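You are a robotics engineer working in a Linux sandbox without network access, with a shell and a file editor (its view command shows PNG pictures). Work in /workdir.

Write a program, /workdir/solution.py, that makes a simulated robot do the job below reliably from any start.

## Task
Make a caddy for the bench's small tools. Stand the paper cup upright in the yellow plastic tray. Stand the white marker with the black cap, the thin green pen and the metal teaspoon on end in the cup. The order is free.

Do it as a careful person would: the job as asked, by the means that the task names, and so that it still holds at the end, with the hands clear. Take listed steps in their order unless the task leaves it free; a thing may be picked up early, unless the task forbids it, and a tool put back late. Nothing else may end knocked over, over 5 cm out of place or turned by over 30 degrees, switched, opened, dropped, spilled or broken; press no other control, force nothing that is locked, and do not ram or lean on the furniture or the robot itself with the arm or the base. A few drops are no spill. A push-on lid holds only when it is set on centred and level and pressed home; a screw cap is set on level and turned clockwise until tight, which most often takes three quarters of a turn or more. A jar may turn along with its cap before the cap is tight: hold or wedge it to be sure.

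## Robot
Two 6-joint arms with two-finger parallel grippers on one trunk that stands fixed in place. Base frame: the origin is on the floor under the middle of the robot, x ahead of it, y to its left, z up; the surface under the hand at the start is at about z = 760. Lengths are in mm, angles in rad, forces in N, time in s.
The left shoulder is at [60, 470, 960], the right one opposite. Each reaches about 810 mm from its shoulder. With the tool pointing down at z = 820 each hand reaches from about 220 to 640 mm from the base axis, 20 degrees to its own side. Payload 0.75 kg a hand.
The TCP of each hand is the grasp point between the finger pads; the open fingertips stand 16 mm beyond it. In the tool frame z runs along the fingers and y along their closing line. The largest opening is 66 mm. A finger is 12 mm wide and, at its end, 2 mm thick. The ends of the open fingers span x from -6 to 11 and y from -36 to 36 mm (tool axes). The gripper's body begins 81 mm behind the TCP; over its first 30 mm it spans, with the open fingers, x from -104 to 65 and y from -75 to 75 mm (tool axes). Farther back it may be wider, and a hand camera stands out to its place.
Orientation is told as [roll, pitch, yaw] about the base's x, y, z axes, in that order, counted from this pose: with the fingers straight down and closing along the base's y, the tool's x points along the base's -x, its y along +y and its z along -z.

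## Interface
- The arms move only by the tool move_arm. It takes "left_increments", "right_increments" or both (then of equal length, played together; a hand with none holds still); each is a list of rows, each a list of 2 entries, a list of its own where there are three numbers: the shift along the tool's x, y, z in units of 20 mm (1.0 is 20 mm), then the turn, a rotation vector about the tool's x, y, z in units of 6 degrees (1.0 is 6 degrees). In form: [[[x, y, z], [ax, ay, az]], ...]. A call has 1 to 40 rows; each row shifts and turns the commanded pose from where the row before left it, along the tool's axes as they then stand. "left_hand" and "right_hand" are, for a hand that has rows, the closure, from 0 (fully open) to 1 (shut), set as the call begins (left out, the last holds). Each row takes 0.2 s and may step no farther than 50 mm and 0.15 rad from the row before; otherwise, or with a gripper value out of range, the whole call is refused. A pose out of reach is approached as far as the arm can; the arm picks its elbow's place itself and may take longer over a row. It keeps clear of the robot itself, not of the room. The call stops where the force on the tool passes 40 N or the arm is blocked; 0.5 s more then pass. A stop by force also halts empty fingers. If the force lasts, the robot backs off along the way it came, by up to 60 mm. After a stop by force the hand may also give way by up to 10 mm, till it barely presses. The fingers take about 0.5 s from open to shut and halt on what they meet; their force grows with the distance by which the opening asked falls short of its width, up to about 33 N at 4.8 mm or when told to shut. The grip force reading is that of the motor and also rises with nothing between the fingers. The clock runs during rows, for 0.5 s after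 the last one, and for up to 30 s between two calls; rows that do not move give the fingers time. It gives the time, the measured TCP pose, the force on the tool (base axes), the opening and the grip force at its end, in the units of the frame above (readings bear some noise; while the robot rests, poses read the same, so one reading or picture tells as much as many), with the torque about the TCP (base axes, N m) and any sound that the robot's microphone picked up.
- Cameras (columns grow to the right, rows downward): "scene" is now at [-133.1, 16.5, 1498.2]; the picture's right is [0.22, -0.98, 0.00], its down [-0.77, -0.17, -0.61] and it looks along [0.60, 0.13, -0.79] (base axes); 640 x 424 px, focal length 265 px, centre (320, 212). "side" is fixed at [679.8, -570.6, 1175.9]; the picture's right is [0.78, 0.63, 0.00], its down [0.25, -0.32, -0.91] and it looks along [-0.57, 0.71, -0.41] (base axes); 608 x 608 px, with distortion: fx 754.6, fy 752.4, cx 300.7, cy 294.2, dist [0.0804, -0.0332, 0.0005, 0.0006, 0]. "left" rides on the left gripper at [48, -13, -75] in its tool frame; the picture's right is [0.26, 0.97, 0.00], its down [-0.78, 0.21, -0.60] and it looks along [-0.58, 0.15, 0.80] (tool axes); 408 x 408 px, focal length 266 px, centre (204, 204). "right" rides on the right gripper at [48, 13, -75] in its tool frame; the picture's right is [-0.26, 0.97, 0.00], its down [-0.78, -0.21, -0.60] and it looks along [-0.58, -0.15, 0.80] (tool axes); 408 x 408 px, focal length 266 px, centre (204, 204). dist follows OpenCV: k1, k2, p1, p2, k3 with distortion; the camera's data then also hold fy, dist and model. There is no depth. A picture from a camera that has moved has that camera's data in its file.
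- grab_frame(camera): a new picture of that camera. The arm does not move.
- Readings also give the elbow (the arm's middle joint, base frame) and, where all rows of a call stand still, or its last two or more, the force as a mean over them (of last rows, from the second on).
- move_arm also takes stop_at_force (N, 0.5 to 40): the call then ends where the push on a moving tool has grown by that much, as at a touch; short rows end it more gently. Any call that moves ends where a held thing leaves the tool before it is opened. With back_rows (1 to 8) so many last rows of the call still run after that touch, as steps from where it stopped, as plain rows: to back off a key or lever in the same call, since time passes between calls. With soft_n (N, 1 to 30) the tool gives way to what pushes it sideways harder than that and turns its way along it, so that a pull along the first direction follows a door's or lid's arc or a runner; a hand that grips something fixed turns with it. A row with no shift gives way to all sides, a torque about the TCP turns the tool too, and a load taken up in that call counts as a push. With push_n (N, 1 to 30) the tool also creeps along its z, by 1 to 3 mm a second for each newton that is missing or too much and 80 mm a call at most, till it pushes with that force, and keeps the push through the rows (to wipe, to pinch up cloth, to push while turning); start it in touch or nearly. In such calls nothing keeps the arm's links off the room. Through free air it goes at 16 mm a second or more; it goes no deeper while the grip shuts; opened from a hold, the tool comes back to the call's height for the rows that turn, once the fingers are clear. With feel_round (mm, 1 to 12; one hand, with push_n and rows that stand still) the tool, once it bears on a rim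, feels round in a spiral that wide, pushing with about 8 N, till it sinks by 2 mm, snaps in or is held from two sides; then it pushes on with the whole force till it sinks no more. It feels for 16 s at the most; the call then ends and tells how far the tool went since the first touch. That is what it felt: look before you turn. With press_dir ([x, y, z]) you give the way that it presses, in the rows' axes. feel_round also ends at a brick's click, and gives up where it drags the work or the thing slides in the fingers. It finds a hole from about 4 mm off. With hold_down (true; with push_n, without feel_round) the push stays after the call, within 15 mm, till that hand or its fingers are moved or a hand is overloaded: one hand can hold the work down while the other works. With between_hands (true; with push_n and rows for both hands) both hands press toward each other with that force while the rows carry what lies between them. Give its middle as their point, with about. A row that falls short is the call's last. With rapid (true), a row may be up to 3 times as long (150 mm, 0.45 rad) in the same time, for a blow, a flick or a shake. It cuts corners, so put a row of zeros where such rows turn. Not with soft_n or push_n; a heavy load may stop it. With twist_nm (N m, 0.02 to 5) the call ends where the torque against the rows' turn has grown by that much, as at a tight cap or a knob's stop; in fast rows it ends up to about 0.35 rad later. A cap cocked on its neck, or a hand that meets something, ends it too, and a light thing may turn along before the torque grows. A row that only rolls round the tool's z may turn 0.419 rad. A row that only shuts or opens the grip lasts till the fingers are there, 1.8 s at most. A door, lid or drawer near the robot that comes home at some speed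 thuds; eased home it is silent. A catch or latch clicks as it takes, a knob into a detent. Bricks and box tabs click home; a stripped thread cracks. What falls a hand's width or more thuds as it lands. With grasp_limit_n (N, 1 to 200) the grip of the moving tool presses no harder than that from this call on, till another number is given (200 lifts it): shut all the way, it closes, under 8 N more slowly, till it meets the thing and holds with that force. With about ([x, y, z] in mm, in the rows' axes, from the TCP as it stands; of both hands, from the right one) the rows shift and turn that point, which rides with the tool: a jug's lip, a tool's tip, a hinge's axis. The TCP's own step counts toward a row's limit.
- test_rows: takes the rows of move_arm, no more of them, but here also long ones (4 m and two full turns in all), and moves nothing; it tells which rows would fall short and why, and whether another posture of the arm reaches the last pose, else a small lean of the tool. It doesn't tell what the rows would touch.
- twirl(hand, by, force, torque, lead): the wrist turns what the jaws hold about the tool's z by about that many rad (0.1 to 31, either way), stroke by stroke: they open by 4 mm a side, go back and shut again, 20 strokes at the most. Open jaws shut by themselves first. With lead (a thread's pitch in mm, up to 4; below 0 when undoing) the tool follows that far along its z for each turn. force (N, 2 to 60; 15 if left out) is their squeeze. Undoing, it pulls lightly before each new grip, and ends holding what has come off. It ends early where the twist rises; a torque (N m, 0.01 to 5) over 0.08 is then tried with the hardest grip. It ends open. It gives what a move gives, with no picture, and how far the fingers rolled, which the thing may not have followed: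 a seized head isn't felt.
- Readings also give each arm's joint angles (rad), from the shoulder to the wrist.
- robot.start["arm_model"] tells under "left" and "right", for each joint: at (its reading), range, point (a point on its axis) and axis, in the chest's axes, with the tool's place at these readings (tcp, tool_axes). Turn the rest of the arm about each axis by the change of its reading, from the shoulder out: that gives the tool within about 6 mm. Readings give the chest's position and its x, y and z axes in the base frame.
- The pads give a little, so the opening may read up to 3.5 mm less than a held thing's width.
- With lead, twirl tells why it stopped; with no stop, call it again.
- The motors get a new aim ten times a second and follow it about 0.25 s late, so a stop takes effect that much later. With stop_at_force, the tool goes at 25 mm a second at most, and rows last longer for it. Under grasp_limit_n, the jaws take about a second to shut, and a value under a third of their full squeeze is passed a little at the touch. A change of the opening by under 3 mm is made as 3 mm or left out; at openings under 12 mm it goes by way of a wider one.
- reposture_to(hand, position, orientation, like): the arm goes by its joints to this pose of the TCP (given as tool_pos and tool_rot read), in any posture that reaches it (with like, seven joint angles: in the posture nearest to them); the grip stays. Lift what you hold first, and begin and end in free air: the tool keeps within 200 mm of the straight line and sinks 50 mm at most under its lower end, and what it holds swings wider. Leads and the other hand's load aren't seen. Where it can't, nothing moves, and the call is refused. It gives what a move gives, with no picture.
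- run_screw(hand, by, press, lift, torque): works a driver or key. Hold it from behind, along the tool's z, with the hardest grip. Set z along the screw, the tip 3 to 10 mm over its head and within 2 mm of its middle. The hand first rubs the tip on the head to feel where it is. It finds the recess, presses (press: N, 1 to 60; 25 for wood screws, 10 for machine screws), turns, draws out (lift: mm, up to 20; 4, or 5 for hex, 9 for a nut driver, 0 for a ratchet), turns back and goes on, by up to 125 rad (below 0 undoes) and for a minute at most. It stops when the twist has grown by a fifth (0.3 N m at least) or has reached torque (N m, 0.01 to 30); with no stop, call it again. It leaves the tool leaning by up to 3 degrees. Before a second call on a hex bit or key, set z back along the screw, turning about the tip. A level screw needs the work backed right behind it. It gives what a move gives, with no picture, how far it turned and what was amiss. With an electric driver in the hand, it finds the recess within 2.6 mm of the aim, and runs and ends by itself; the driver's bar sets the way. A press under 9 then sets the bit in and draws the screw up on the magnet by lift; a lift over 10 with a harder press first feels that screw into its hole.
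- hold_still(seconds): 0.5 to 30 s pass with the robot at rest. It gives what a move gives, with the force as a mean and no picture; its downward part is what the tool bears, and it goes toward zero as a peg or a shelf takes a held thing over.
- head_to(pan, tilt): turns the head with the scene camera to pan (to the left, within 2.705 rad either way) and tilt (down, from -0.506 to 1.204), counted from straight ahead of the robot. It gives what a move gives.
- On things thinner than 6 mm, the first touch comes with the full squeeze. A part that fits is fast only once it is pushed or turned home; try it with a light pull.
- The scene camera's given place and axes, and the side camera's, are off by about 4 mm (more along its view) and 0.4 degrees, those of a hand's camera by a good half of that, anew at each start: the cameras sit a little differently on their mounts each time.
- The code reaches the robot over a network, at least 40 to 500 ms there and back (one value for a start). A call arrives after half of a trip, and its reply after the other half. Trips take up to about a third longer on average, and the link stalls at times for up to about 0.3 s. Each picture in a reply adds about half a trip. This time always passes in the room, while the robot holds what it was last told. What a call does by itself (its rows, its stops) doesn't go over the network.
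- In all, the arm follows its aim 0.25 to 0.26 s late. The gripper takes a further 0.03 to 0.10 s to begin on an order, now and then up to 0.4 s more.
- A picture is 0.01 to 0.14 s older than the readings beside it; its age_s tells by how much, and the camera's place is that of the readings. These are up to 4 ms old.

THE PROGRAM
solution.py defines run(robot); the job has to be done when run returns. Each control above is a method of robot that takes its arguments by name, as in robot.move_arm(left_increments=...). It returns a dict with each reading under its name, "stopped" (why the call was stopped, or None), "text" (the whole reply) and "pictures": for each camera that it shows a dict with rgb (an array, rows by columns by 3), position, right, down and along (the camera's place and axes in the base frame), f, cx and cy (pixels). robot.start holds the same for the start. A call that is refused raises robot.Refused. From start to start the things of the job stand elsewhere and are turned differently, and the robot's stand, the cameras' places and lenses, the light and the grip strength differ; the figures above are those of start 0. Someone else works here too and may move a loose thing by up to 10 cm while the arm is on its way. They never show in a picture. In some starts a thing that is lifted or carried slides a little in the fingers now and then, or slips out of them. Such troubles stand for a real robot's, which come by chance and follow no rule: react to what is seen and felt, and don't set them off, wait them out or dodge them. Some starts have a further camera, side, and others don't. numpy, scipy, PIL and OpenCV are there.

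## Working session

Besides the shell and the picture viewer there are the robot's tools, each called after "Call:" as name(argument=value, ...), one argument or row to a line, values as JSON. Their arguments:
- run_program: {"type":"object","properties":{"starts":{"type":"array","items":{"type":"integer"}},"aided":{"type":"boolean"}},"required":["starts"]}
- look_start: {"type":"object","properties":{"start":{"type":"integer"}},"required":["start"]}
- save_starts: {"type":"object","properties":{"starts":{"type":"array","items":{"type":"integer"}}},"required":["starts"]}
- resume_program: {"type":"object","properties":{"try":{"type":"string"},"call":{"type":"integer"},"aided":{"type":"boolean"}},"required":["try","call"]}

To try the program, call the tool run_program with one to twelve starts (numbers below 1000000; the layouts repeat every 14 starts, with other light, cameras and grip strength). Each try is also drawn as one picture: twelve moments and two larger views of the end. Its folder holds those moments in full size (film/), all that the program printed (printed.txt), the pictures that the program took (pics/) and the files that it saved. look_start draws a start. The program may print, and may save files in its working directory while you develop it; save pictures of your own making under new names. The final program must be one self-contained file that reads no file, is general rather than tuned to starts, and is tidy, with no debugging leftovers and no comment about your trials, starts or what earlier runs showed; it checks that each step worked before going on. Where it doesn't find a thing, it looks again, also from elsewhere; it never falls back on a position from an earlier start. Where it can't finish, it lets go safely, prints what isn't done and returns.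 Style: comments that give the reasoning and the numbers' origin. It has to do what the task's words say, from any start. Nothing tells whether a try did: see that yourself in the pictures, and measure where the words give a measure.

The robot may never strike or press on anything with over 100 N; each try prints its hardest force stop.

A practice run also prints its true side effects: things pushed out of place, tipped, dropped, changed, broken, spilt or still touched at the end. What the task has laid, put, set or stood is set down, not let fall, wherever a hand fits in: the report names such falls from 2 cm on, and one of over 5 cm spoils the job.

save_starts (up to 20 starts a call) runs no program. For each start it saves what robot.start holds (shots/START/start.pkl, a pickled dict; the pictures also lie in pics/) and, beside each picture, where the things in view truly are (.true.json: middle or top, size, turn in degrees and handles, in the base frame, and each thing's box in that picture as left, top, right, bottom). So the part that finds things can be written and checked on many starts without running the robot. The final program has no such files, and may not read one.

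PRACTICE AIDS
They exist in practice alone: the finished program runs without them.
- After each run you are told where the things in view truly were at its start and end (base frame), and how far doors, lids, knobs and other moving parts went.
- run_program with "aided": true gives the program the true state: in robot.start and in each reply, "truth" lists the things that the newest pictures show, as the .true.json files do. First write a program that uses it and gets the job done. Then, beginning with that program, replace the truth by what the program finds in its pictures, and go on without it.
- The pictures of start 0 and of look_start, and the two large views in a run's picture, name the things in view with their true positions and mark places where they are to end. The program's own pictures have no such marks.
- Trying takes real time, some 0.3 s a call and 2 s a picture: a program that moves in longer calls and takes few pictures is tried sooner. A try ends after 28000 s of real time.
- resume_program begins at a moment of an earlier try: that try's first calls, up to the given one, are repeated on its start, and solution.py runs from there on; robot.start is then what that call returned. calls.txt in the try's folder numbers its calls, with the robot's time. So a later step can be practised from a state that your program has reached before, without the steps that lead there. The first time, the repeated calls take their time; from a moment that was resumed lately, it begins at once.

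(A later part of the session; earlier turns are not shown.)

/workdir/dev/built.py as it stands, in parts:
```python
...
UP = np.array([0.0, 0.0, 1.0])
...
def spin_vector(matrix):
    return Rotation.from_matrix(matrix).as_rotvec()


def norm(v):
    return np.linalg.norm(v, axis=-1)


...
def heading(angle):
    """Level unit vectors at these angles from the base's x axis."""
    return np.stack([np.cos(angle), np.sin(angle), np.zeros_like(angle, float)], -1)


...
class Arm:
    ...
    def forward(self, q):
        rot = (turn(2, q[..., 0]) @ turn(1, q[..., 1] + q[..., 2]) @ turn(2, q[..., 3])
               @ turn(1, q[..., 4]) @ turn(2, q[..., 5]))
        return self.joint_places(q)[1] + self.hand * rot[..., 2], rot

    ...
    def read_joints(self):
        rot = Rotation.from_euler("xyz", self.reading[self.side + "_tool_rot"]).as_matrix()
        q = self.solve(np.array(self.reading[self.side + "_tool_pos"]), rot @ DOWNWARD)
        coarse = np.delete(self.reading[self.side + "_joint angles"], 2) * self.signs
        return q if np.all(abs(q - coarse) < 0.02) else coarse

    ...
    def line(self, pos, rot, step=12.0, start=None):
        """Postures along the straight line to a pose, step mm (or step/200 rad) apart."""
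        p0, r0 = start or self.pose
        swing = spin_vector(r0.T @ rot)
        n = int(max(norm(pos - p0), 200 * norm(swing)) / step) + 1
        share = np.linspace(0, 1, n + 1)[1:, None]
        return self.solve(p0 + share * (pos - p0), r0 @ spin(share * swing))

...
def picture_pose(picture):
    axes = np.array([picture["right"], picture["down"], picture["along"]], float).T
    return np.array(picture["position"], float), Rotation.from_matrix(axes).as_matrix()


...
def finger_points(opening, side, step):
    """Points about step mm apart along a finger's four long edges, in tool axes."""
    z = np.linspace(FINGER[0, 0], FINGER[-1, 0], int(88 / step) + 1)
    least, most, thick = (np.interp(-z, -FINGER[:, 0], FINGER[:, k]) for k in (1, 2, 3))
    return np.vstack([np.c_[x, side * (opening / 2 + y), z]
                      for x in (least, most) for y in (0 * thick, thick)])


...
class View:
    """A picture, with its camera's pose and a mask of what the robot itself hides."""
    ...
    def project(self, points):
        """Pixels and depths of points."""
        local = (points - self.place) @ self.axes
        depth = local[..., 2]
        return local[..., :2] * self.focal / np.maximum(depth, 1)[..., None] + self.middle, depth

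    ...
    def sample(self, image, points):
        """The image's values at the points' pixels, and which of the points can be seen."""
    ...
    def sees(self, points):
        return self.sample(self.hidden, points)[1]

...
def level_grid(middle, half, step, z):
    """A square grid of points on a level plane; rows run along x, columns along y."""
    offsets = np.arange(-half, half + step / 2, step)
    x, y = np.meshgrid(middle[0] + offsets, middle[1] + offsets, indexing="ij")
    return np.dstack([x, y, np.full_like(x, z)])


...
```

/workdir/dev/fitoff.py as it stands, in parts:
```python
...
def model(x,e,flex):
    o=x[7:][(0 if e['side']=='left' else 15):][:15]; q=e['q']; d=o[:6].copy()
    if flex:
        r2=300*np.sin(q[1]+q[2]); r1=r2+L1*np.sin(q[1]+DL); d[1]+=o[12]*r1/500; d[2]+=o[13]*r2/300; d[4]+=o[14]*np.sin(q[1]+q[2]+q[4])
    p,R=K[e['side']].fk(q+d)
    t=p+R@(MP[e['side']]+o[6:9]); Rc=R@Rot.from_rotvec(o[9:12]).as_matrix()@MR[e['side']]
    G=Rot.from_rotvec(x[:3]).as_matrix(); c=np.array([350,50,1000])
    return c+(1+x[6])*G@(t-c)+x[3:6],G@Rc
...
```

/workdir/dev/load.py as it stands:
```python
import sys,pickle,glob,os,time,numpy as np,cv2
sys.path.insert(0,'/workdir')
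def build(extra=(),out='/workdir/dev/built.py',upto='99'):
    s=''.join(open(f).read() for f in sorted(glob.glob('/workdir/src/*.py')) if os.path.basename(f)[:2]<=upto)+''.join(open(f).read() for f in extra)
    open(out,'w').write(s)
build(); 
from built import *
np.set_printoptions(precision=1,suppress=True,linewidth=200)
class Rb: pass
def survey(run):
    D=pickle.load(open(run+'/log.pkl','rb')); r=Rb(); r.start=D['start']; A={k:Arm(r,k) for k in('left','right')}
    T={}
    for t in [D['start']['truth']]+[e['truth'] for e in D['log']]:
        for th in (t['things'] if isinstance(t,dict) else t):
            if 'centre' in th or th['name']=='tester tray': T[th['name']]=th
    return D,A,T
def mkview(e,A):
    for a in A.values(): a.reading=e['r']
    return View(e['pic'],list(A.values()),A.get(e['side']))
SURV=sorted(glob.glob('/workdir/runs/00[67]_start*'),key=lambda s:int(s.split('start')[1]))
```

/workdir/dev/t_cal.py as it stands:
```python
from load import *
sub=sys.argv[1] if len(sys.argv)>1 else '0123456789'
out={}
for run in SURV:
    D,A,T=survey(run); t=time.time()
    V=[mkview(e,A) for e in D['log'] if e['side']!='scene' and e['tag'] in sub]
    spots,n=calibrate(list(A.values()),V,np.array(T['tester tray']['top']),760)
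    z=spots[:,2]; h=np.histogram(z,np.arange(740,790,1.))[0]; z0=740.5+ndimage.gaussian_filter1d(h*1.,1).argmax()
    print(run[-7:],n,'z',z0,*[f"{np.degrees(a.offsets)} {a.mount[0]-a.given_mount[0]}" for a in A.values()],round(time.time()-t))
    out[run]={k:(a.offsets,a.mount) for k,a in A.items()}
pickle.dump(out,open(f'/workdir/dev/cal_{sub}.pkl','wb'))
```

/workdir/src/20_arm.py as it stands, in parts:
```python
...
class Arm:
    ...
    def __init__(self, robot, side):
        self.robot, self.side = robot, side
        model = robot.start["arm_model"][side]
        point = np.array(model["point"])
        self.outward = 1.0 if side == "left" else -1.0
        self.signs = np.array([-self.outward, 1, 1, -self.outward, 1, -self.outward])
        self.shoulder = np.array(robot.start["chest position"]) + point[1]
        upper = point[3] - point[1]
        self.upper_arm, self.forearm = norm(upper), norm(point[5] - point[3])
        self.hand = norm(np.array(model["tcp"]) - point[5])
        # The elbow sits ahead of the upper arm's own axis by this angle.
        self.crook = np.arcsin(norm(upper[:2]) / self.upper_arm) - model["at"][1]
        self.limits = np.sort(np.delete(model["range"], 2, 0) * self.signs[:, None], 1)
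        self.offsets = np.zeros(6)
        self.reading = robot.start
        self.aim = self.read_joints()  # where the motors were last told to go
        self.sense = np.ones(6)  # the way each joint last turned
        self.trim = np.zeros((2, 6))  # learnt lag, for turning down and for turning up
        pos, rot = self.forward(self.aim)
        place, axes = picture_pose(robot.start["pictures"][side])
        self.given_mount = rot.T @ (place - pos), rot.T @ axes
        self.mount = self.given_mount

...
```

View /workdir/v/a.png

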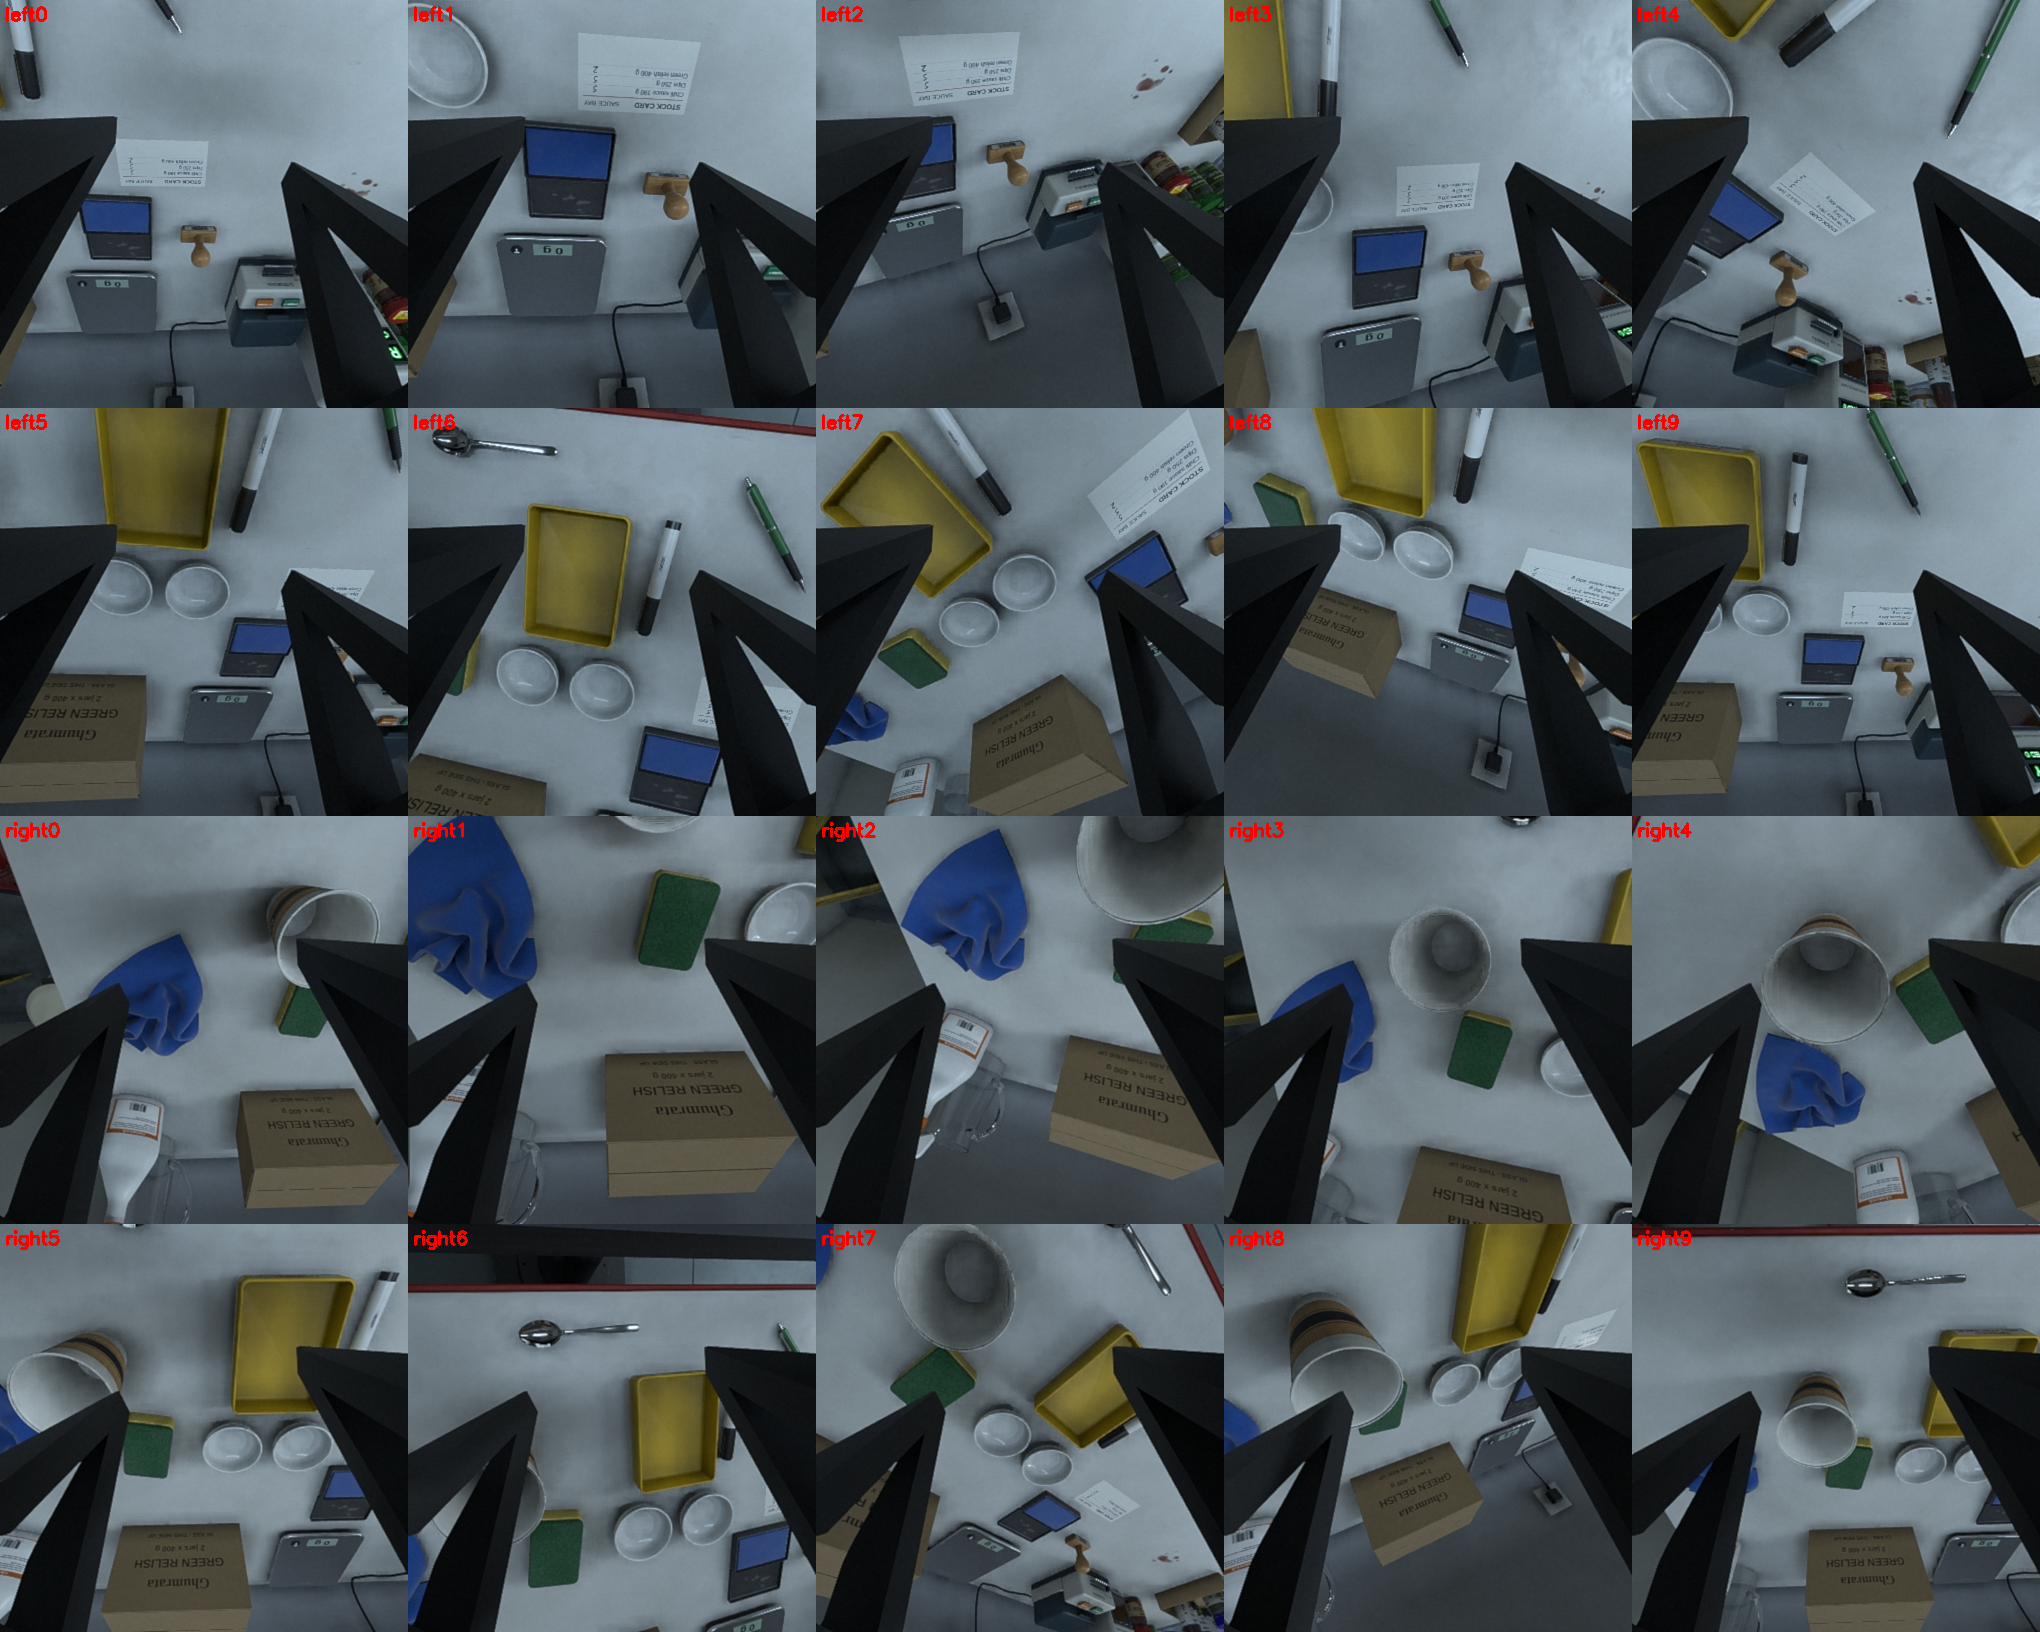

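```bash
cd /workdir/dev && cat > t_m.py <<'E'
from load import *
for run in SURV:
    D,A,T=survey(run)
    out=[]
    for k,a in A.items():
        ms=[]
        for e in D['log']:
            if e['side']==k:
                a.reading=e['r']; p,R=a.forward(a.read_joints()); c,ax=picture_pose(e['pic']); ms.append(np.r_[R.T@(c-p),np.degrees(spin_vector(R.T@ax@a.given_mount[1].T))])
        if ms: out.append(f"{k} {a.given_mount[0]} med {np.median(ms,0)} sd {np.std(ms,0)} f {D['start']['pictures'][k]['f']:.0f}")
    print(run[-7:],*out)
ims=[]
for run in SURV:
    D,A,T=survey(run)
    for k in A:
        im=np.array(D['start']['pictures'][k]['rgb']); im=np.clip((im/255.)**0.5*255,0,255).astype(np.uint8)
        V=View(D['start']['pictures'][k],list(A.values()),A[k]); p,R=A[k].pose
        for s in(-1,1):
            px,_=V.project(p+finger_points(66,s,6)@R.T)
            for u in px: cv2.circle(im,(int(u[0]),int(u[1])),1,(255,0,0),-1)
        ims.append(cv2.resize(im,(272,272)))
M=np.vstack([np.hstack(ims[i:i+7]) for i in range(0,len(ims),7)])
cv2.imwrite('/workdir/v/a.png',M[...,::-1])
E
python t_m.py
```

```text
_start0 left [ 47.7 -12.5 -76.3] med [ 47.8 -12.2 -76.3   0.1   0.    0.1] sd [0.3 0.2 0.2 0.1 0.  0. ] f 266 right [ 47.5  12.8 -74.1] med [ 47.5  12.6 -74.3   0.   -0.   -0.1] sd [0.3 0.2 0.1 0.  0.  0. ] f 266
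_start1 left [ 48.  -12.4 -76.4] med [ 48.  -12.4 -76.3   0.   -0.    0.1] sd [0.3 0.3 0.2 0.  0.  0. ] f 266 right [ 47.9  12.5 -74.7] med [ 47.6  12.8 -74.5   0.1   0.    0. ] sd [0.2 0.3 0.2 0.1 0.1 0. ] f 266
_start2 left [ 47.5 -12.1 -76.5] med [ 47.5 -12.3 -76.7  -0.    0.   -0. ] sd [0.4 0.3 0.2 0.  0.  0. ] f 266 right [ 47.4  12.2 -74.2] med [ 47.6  12.4 -74.2   0.   -0.    0.1] sd [0.2 0.3 0.2 0.  0.  0. ] f 266
_start3 left [ 48.2 -12.5 -77. ] med [ 48.2 -12.2 -76.9   0.1   0.    0.1] sd [0.4 0.3 0.2 0.  0.1 0. ] f 266 right [ 47.6  12.7 -73.7] med [ 47.4  12.8 -74.1  -0.    0.1   0. ] sd [0.3 0.3 0.2 0.  0.  0. ] f 266
_start4 left [ 47.7 -13.  -76.6] med [ 47.5 -13.1 -76.5  -0.1   0.   -0. ] sd [0.3 0.4 0.2 0.  0.  0. ] f 266 right [ 47.7  12.8 -74.3] med [ 47.8  12.7 -74.2  -0.   -0.    0. ] sd [0.3 0.3 0.2 0.1 0.  0. ] f 266
_start5 left [ 47.4 -13.3 -76.6] med [ 47.6 -13.  -76.9   0.   -0.   -0.1] sd [0.4 0.4 0.2 0.  0.1 0.1] f 266 right [ 47.7  12.5 -74.2] med [ 48.   12.8 -74.2   0.1  -0.    0. ] sd [0.3 0.2 0.6 0.1 0.1 0. ] f 266
_start6 left [ 47.5 -13.3 -76.8] med [ 47.5 -13.  -76.7  -0.    0.   -0. ] sd [0.4 0.4 0.3 0.1 0.  0. ] f 266 right [ 47.9  12.6 -74.4] med [ 47.9  12.7 -74.2  -0.1  -0.    0. ] sd [0.3 0.2 0.1 0.  0.  0. ] f 266
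_start7 left [ 58.7 -11.8 -76.4] med [ 55.2  -6.3 -82.3  -0.    0.1  -0.1] sd [2.7 2.9 1.7 0.  0.1 0.1] f 266 right [ 47.7  12.8 -74. ] med [ 47.5  12.8 -74.2  -0.   -0.1  -0. ] sd [0.3 0.3 0.2 0.  0.  0. ] f 266
_start8 left [ 48.1 -12.6 -76.6] med [ 48.3 -12.7 -76.9  -0.1   0.    0. ] sd [0.5 0.5 0.1 0.  0.  0. ] f 266 right [ 47.9  12.8 -73.8] med [ 47.7  12.8 -74.1  -0.    0.1   0. ] sd [0.3 0.4 0.2 0.  0.  0. ] f 266
_start9 left [ 65.6  -1.9 -76.4] med [ 61.9  -0.8 -87.4  -0.    0.    0.1] sd [4.7 5.5 3.3 0.  0.1 0.1] f 266 right [ 47.2  12.8 -74. ] med [ 47.5  12.7 -74.   -0.   -0.    0. ] sd [0.2 0.4 0.2 0.1 0.1 0. ] f 266
start10 left [ 47.5 -11.9 -76.7] med [ 47.3 -12.3 -76.6  -0.1  -0.1  -0. ] sd [0.3 0.4 0.2 0.  0.  0. ] f 266
start11 left [ 47.9 -12.4 -76.8] med [ 47.9 -12.2 -76.8   0.    0.   -0.1] sd [0.4 0.4 0.2 0.  0.  0. ] f 266 right [ 47.5  12.8 -74.3] med [ 47.5  12.6 -74.   -0.1   0.   -0. ] sd [0.2 0.4 0.2 0.1 0.  0. ] f 266
start12 left [ 47.8 -13.2 -77. ] med [ 48.  -13.1 -76.7  -0.    0.    0. ] sd [0.3 0.4 0.1 0.1 0.  0. ] f 266 right [ 48.1  13.2 -74.4] med [ 47.7  12.7 -74.1  -0.    0.1   0. ] sd [0.3 0.3 0.2 0.  0.  0. ] f 266
start13 left [ 48.2 -12.7 -76.4] med [ 47.8 -12.9 -76.3   0.    0.    0.1] sd [0.2 0.3 0.1 0.  0.  0. ] f 266 right [ 48.3  12.9 -74.2] med [ 47.7  12.8 -74.3  -0.    0.1  -0.1] sd [0.1 0.2 0.3 0.  0.1 0. ] f 266
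```

View /workdir/v/a.png

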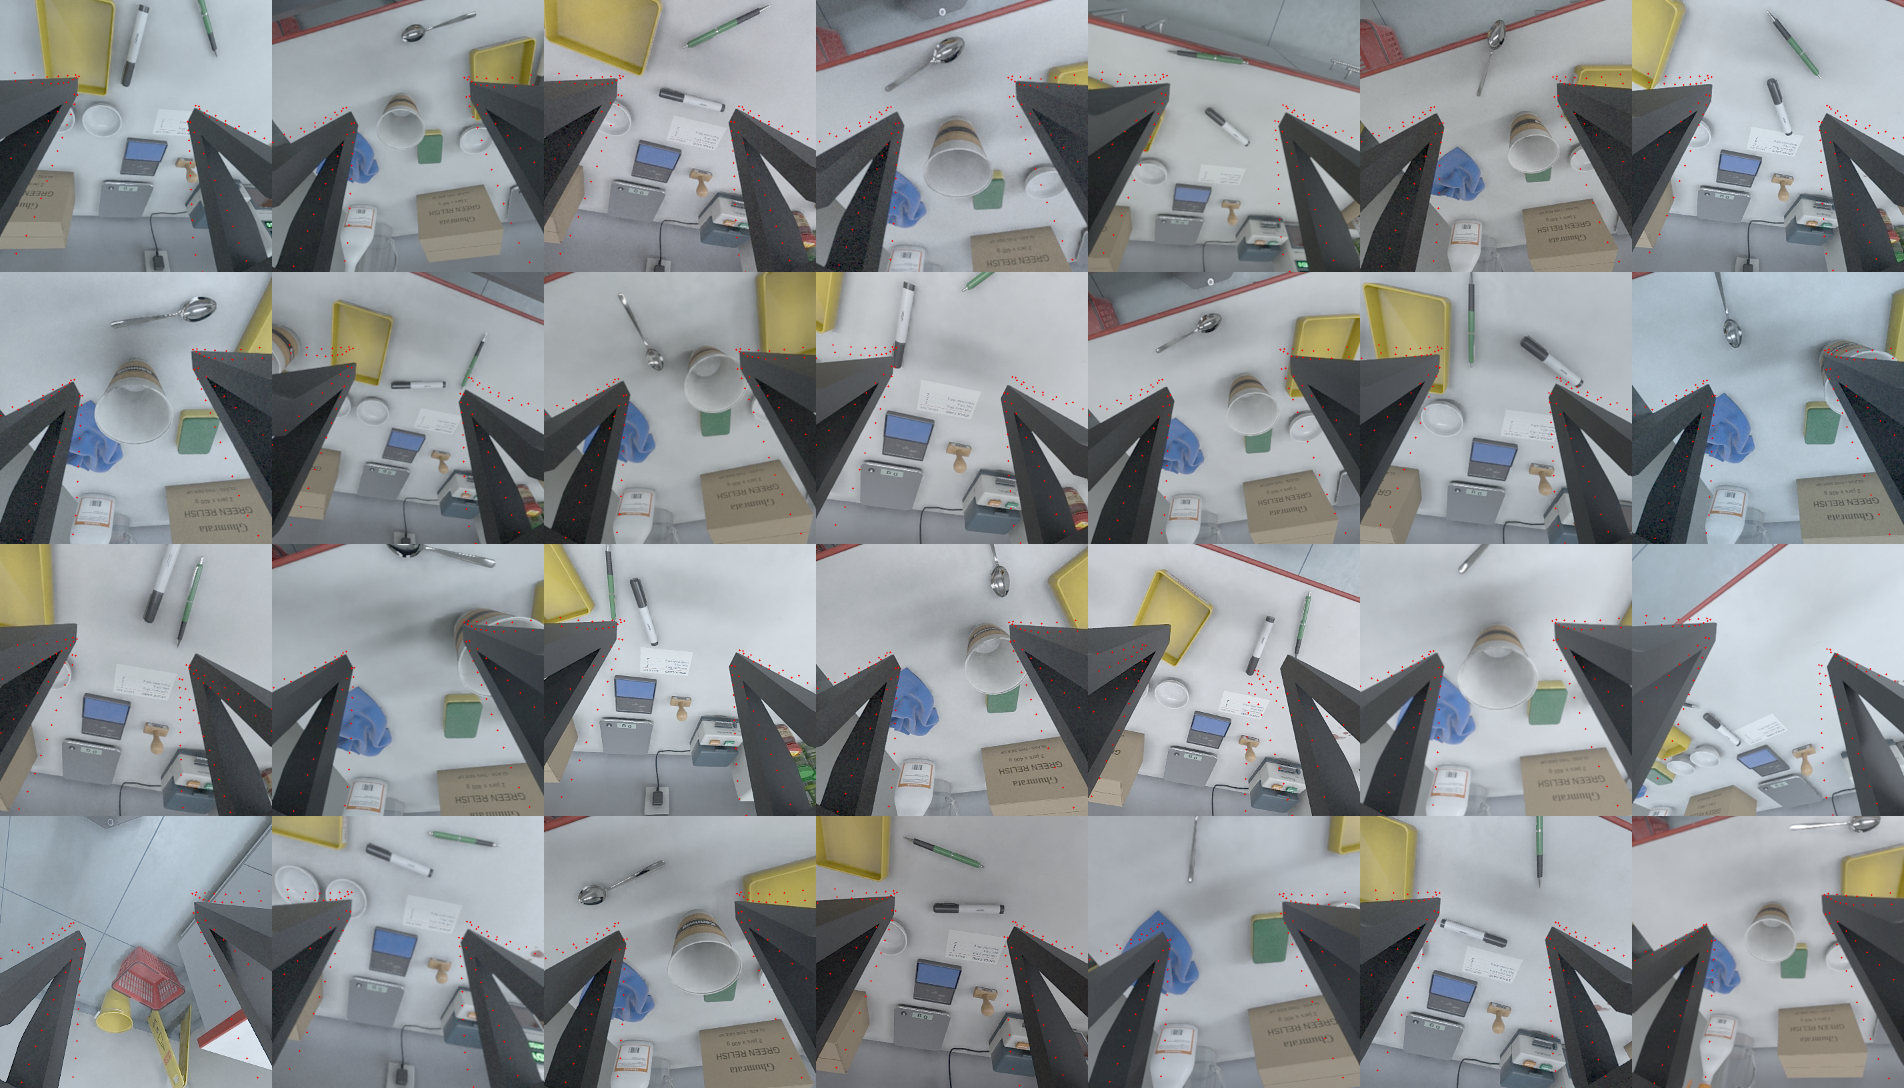

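```bash
cd /workdir/dev && cat > t_m2.py <<'E'
from load import *
np.set_printoptions(precision=3)
for run in SURV:
    D,A,T=survey(run)
    for k,a in A.items():
        m=D['start']['arm_model'][k]
        print(run[-7:],k,round(a.crook,4),round(a.upper_arm,1),round(a.forearm,1),round(a.hand,1),a.shoulder,m['at'][1])
print(m)
E
python t_m2.py
```

```text
_start0 left 0.196 305.9 299.9 199.8 [ 59.9 469.7 960. ] 0.3084
_start0 right 0.1958 305.9 300.0 199.7 [  59.9 -470.3  960. ] 0.16301
_start1 left 0.196 305.9 299.9 199.7 [ 60.2 470.1 959.9] -0.0473
_start1 right 0.1959 305.9 300.0 199.7 [  60.2 -469.9  959.9] 0.78051
_start2 left 0.1959 305.8 300.0 199.8 [ 59.9 469.9 960.1] 0.20909
_start2 right 0.1959 305.9 300.0 199.7 [  59.9 -470.1  960.1] 0.18745
_start3 left 0.1961 305.8 299.9 199.8 [ 60.  469.9 960. ] -0.18553
_start3 right 0.1959 305.8 300.0 199.8 [  60.  -470.1  960. ] 0.60493
_start4 left 0.1957 305.9 300.0 199.7 [ 59.9 469.9 959.9] 0.20124
_start4 right 0.196 305.9 300.0 199.7 [  59.9 -470.1  959.9] 0.22078
_start5 left 0.196 305.8 300.0 199.7 [ 60.1 470.  959.8] 0.04224
_start5 right 0.1958 305.9 300.0 199.7 [  60.1 -470.   959.8] 0.73199
_start6 left 0.196 305.9 299.9 199.8 [ 59.9 470.1 960. ] -0.01518
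_start6 right 0.1959 305.8 300.1 199.7 [  59.9 -469.9  960. ] 0.73339
_start7 left 0.2314 305.8 300.0 199.8 [ 59.9 470.  960.1] -0.21363
_start7 right 0.1961 305.8 300.0 199.7 [  59.9 -470.   960.1] 0.88523
_start8 left 0.196 305.8 300.0 199.7 [ 60.  469.8 960.1] -0.1686
_start8 right 0.1958 305.9 300.0 199.8 [  60.  -470.2  960.1] 0.74578
_start9 left 0.2629 305.9 300.0 199.7 [ 60.3 469.8 960.1] -0.22951
_start9 right 0.196 305.9 300.0 199.7 [  60.3 -470.2  960.1] 0.69866
start10 left 0.196 305.8 300.0 199.7 [ 59.9 470.  959.8] 0.03194
start10 right 0.196 305.9 300.0 199.7 [  59.9 -470.   959.8] 0.84456
start11 left 0.1959 305.8 300.0 199.8 [ 60.  469.7 960. ] -0.00209
start11 right 0.196 305.9 300.0 199.7 [  60.  -470.3  960. ] 0.90234
start12 left 0.1959 305.9 300.0 199.7 [ 60.1 469.9 960.1] 0.10629
start12 right 0.1959 305.9 300.0 199.8 [  60.1 -470.1  960.1] 0.27402
start13 left 0.1959 305.9 300.0 199.8 [ 60.1 469.9 960.1] 0.20246
start13 right 0.196 305.9 300.0 199.7 [  60.1 -470.1  960.1] 0.16563
{'at': [0.88401, 0.16563, 0.0, 1.39731, -0.00122, 1.59122, 0.88209], 'range': [[-3.05433, 3.05433], [-1.81514, 1.22173], [0.0, 0.0], [0.03491, 3.10669], [-3.05433, 3.05433], [-1.8326, 2.19911], [-3.05433, 3.05433]], 'point': [[60.0, -470.0, -48.0], [60.0, -470.0, 0.0], [60.0, -470.0, 0.0], [128.6, -386.3, 286.1], [255.4, -231.7, 287.6], [318.8, -154.3, 288.4], [318.1, -155.4, 183.7]], 'axis': [[0.0, 0.0, 1.0], [-0.7733, 0.634, 0.0], [0.0, 0.0, 0.0], [-0.7733, 0.634, 0.0], [0.634, 0.7733, 0.0078], [-0.7733, 0.634, -0.0013], [-0.007, -0.0106, -0.9999]], 'slides': [False, False, False, False, False, False, False], 'tcp': [317.5, -156.4, 88.7], 'tool_axes': [[-1.0, -0.0011, 0.0062], [-0.0012, 0.9999, -0.0106], [-0.0062, -0.0106, -0.9999]]}
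```

```bash
cd /workdir && python - <<'E'
s=open('src/20_arm.py').read()
s=s.replace('''        self.crook = np.arcsin(norm(upper[:2]) / self.upper_arm) - model["at"][1]
''','''        ahead = np.cross(UP, upper) @ model["axis"][1]
        self.crook = np.arctan2(ahead, upper[2]) - model["at"][1]
''')
open('src/20_arm.py','w').write(s)
E
cd dev && python t_m2.py | head -28 | awk '{print $3}' | tr '\n' ' ' && python t_cal.py && cat > t_mos.py <<'E'
from load import *
CAL=pickle.load(open('cal_0123456789.pkl','rb'))
ims=[]
for k in map(int,sys.argv[1:]):
    run=SURV[k]; D,A,T=survey(run)
    for s,a in A.items(): a.offsets,a.mount=CAL[run][s]
    V=[mkview(e,A) for e in D['log'] if e['side']!='scene']
    G=level_grid(np.array(T['tester tray']['top'])+[60,0,0],380,1.2,767); S=0;W=0
    for v in V:
        c,seen=v.sample(v.rgb,G); w=seen/norm(G-v.place)**4*1e10; S=S+c*w[...,None]*190/np.percentile(v.rgb,85); W=W+w
    M=np.clip(S/(W[...,None]+1e-9),0,255).astype(np.uint8).copy()
    for n in('marker pen','pen','teaspoon'):
        c=np.array(T[n]['centre']); d=heading(np.radians(T[n]['yaw']))*T[n]['size'][0]/2
        for p in(c+d,c-d):
            u=(p-G[0,0])/1.2; cv2.circle(M,(int(u[1]+.5),int(u[0]+.5)),1,(255,0,0),-1)
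    ims.append(M[::-1,::-1][100:])
M=np.vstack([np.hstack(ims[i:i+3]) for i in range(0,len(ims),3)])
cv2.imwrite('/workdir/v/a.png',M[...,::-1])
E
python t_mos.py 0 2 3 7 9 10
```

```text
0.196 0.1958 0.196 0.1959 0.1959 0.1959 0.1961 0.1959 0.1957 0.196 0.196 0.1958 0.196 0.1959 0.1959 0.1961 0.196 0.1959 0.1961 0.196 0.196 0.1959 0.1959 0.196 0.1959 0.1959 0.196 0.196 _start0 [1910, 470] z 759.5 [-0.9  0.4 -0.2  4.3  1.4  3. ] [-1.8  0.6 -0.3] [ 0.1 -0.  -0.1  1.5 -0.8 -1.7] [-0.4 -2.4  0.4] 7
_start1 [2144, 474] z 764.5 [ 0.2 -0.3 -0.5  1.3 -3.6 -3.7] [-1.6  2.   1.1] [-1.1 -0.2  0.2  2.5 -0.  -0.4] [-0.5 -2.   0.9] 7
_start2 [1520, 926] z 764.5 [-0.6 -0.  -0.3  2.7  1.5 -0.5] [ 0.8 -1.2  0. ] [ 0.2 -0.4 -0.2  0.5 -0.1  0.8] [-0.  -1.4  3.3] 8
_start3 [1692, 644] z 763.5 [-1.9 -0.2 -0.1  2.8 -4.6 -2.5] [ 1.9 -0.3 -0.2] [-0.7 -0.1 -0.3 -0.7  0.1 -2.9] [-1.9  0.2  0.6] 8
_start4 [1738, 232] z 762.5 [-0.1 -0.1  0.4  0.1  0.2 -2.5] [ 5.  -2.7 -3.8] [-1.3 -0.2  0.   4.2  0.4  0.1] [-0.1 -1.1 -1.2] 7
_start5 [1479, 597] z 765.5 [ 0.6 -0.2 -0.1 -0.   2.3 -1.6] [ 1.7  0.3 -0.9] [-0.1  0.1 -0.5  2.6 -2.1 -0.2] [-0.1 -2.6  4.1] 8
_start6 [1523, 659] z 758.5 [ 0.6  0.4 -0.1 -3.2  0.8  6.1] [ 0.3 -1.2  0.4] [-0.6  0.1  0.1  0.7  2.2 -1.9] [ 1.3  0.5 -0.5] 8
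_start7 [1907, 437] z 763.5 [ 0.1 -0.1 -0.1 -2.4  0.2  3.4] [-1.4  1.1  1. ] [-1.2 -0.4  0.1  2.1  2.4 -1. ] [0.  0.5 0.3] 7
_start8 [2045, 969] z 765.5 [-2.5 -0.2 -0.1  5.6 -2.8  1. ] [-1.9  2.9  1.1] [-1.2 -0.3 -0.2  2.   0.4  0.2] [-0.1 -0.7 -0.8] 9
_start9 [1504, 346] z 758.5 [-0.   0.3  0.2 -3.1 -0.3 -0.4] [-1.5 -2.1  0.4] [-0.   0.2  0.1 -0.6 -0.7 -1.7] [-0.3 -0.2 -0.7] 8
start10 [1718, 0] z 760.5 [ 0.   0.1  0.1 -0.   1.   1.8] [-2.2 -2.9  1. ] [0. 0. 0. 0. 0. 0.] [0. 0. 0.] 4
start11 [1229, 1311] z 760.5 [ 1.1  0.1  0.1 -2.2  0.3  1.7] [ 0.5 -0.7  0.4] [ 1.1  0.  -0.2 -1.7 -1.5 -0.1] [0.6 1.4 0.8] 8
start12 [1362, 228] z 768.5 [ 0.5 -0.2 -0.6 -2.7 -0.7  4.4] [-1.6 -0.5  2.5] [-1.2 -0.3 -0.4  2.7  0.1 -0.9] [-0.6  0.4  1.3] 8
start13 [1785, 235] z 760.5 [-0.1 -0.1  0.  -3.6 -1.4 -2.3] [ 1.5 -0.7 -3.1] [-0.1 -0.1  0.4 -1.9  1.9 -1.5] [-0.6  1.2 -0.4] 8
```

View /workdir/v/a.png

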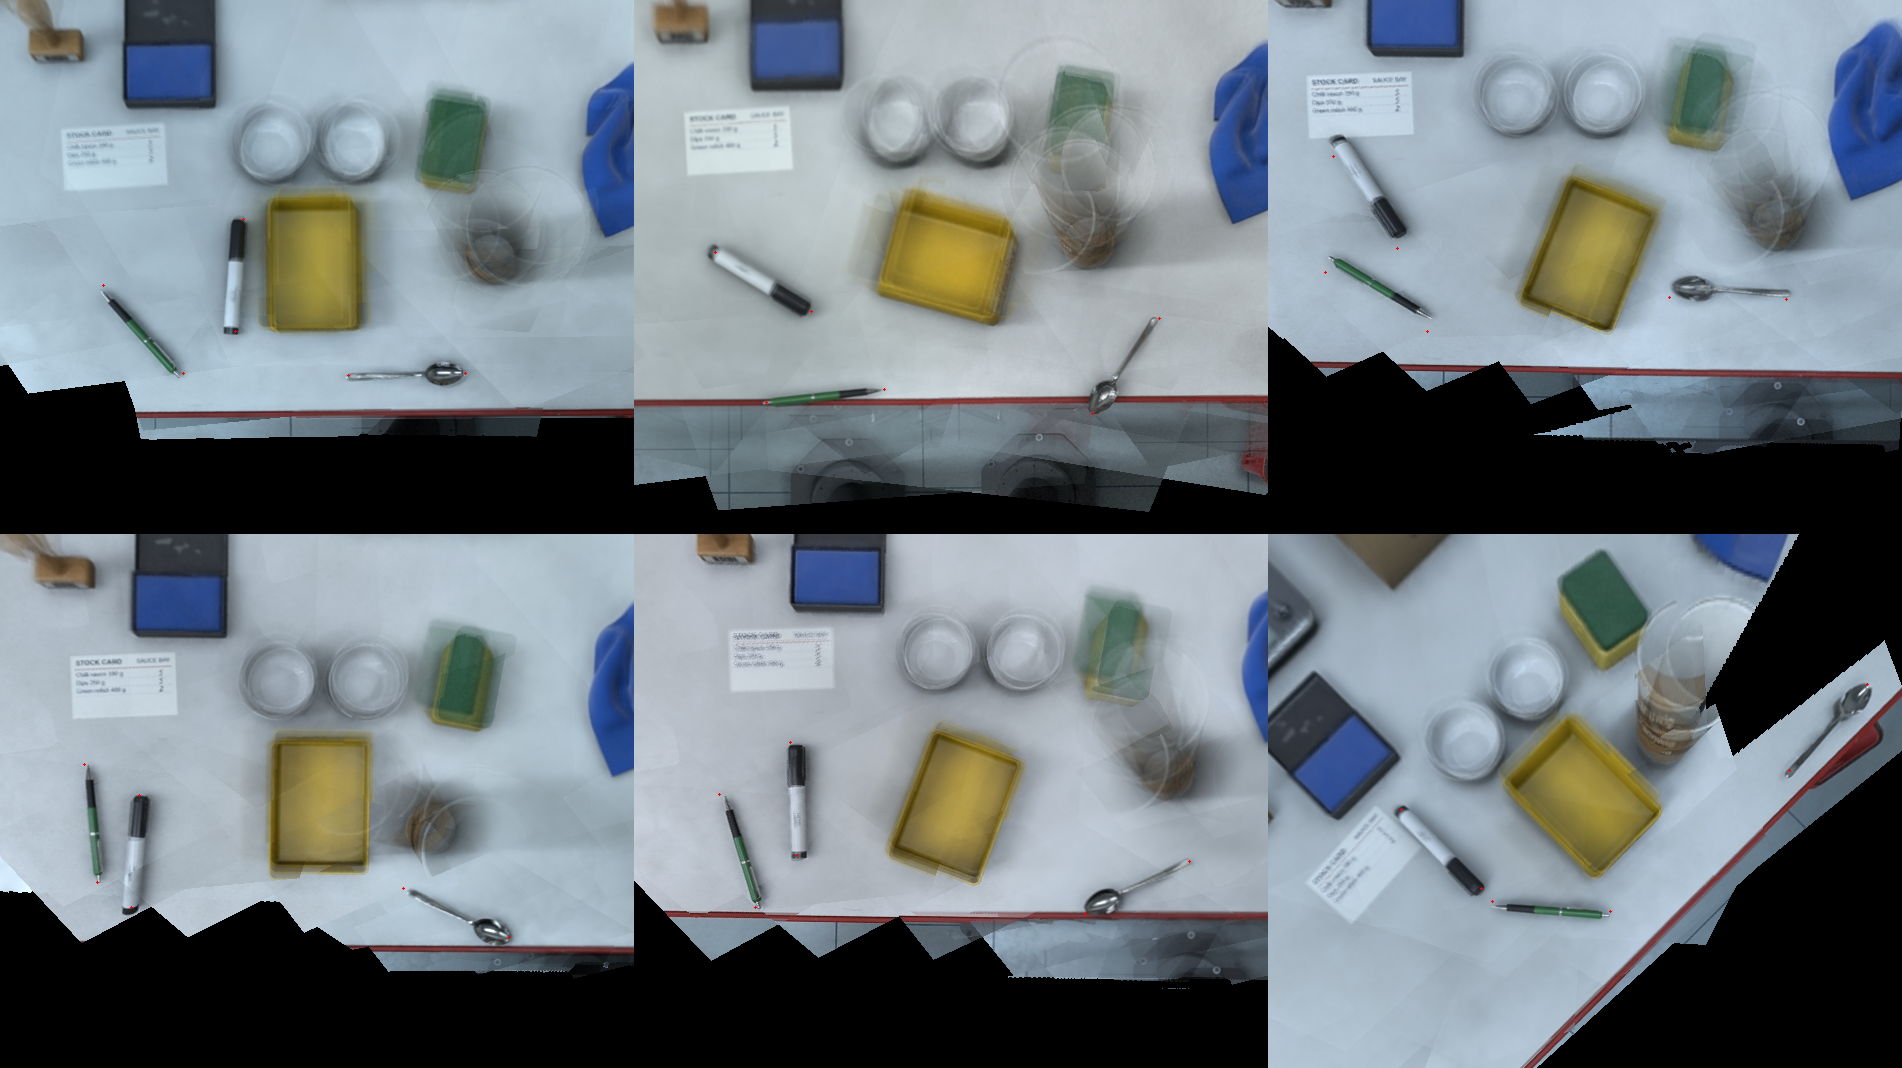

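```bash
cd /workdir/dev && cat > t_crop.py <<'E'
from load import *
CAL=pickle.load(open('cal_0123456789.pkl','rb'))
rows=[]
for k in (0,1,2,4,5,6,8,9,10,11):
    run=SURV[k]; D,A,T=survey(run)
    for s,a in A.items(): a.offsets,a.mount=CAL[run][s]
    V=[mkview(e,A) for e in D['log'] if e['side']!='scene']
    row=[]
    for n in('marker pen','pen','teaspoon'):
        c=np.array(T[n]['centre']); d=heading(np.radians(T[n]['yaw'])); e=np.cross(UP,d)
        u,w=np.meshgrid(np.arange(-85,85,0.28),np.arange(-20,20,0.28))
        G=c+u[...,None]*d+w[...,None]*e
        best=min(V,key=lambda v:norm(v.place-c)+2000*(1-v.sees(G[::5,::5]).mean()))
        im=np.clip(best.sample(best.rgb,G)[0],0,255).astype(np.uint8).copy()
        for t in range(-80,81,10): cv2.line(im,(int((t+85)/.28),0),(int((t+85)/.28),12 if t==0 else 6),(255,0,0))
        row.append(im)
    rows.append(np.hstack(row))
cv2.imwrite('/workdir/v/a.png',np.vstack(rows)[...,::-1])
E
python t_crop.py
```

```text
(no output)
```

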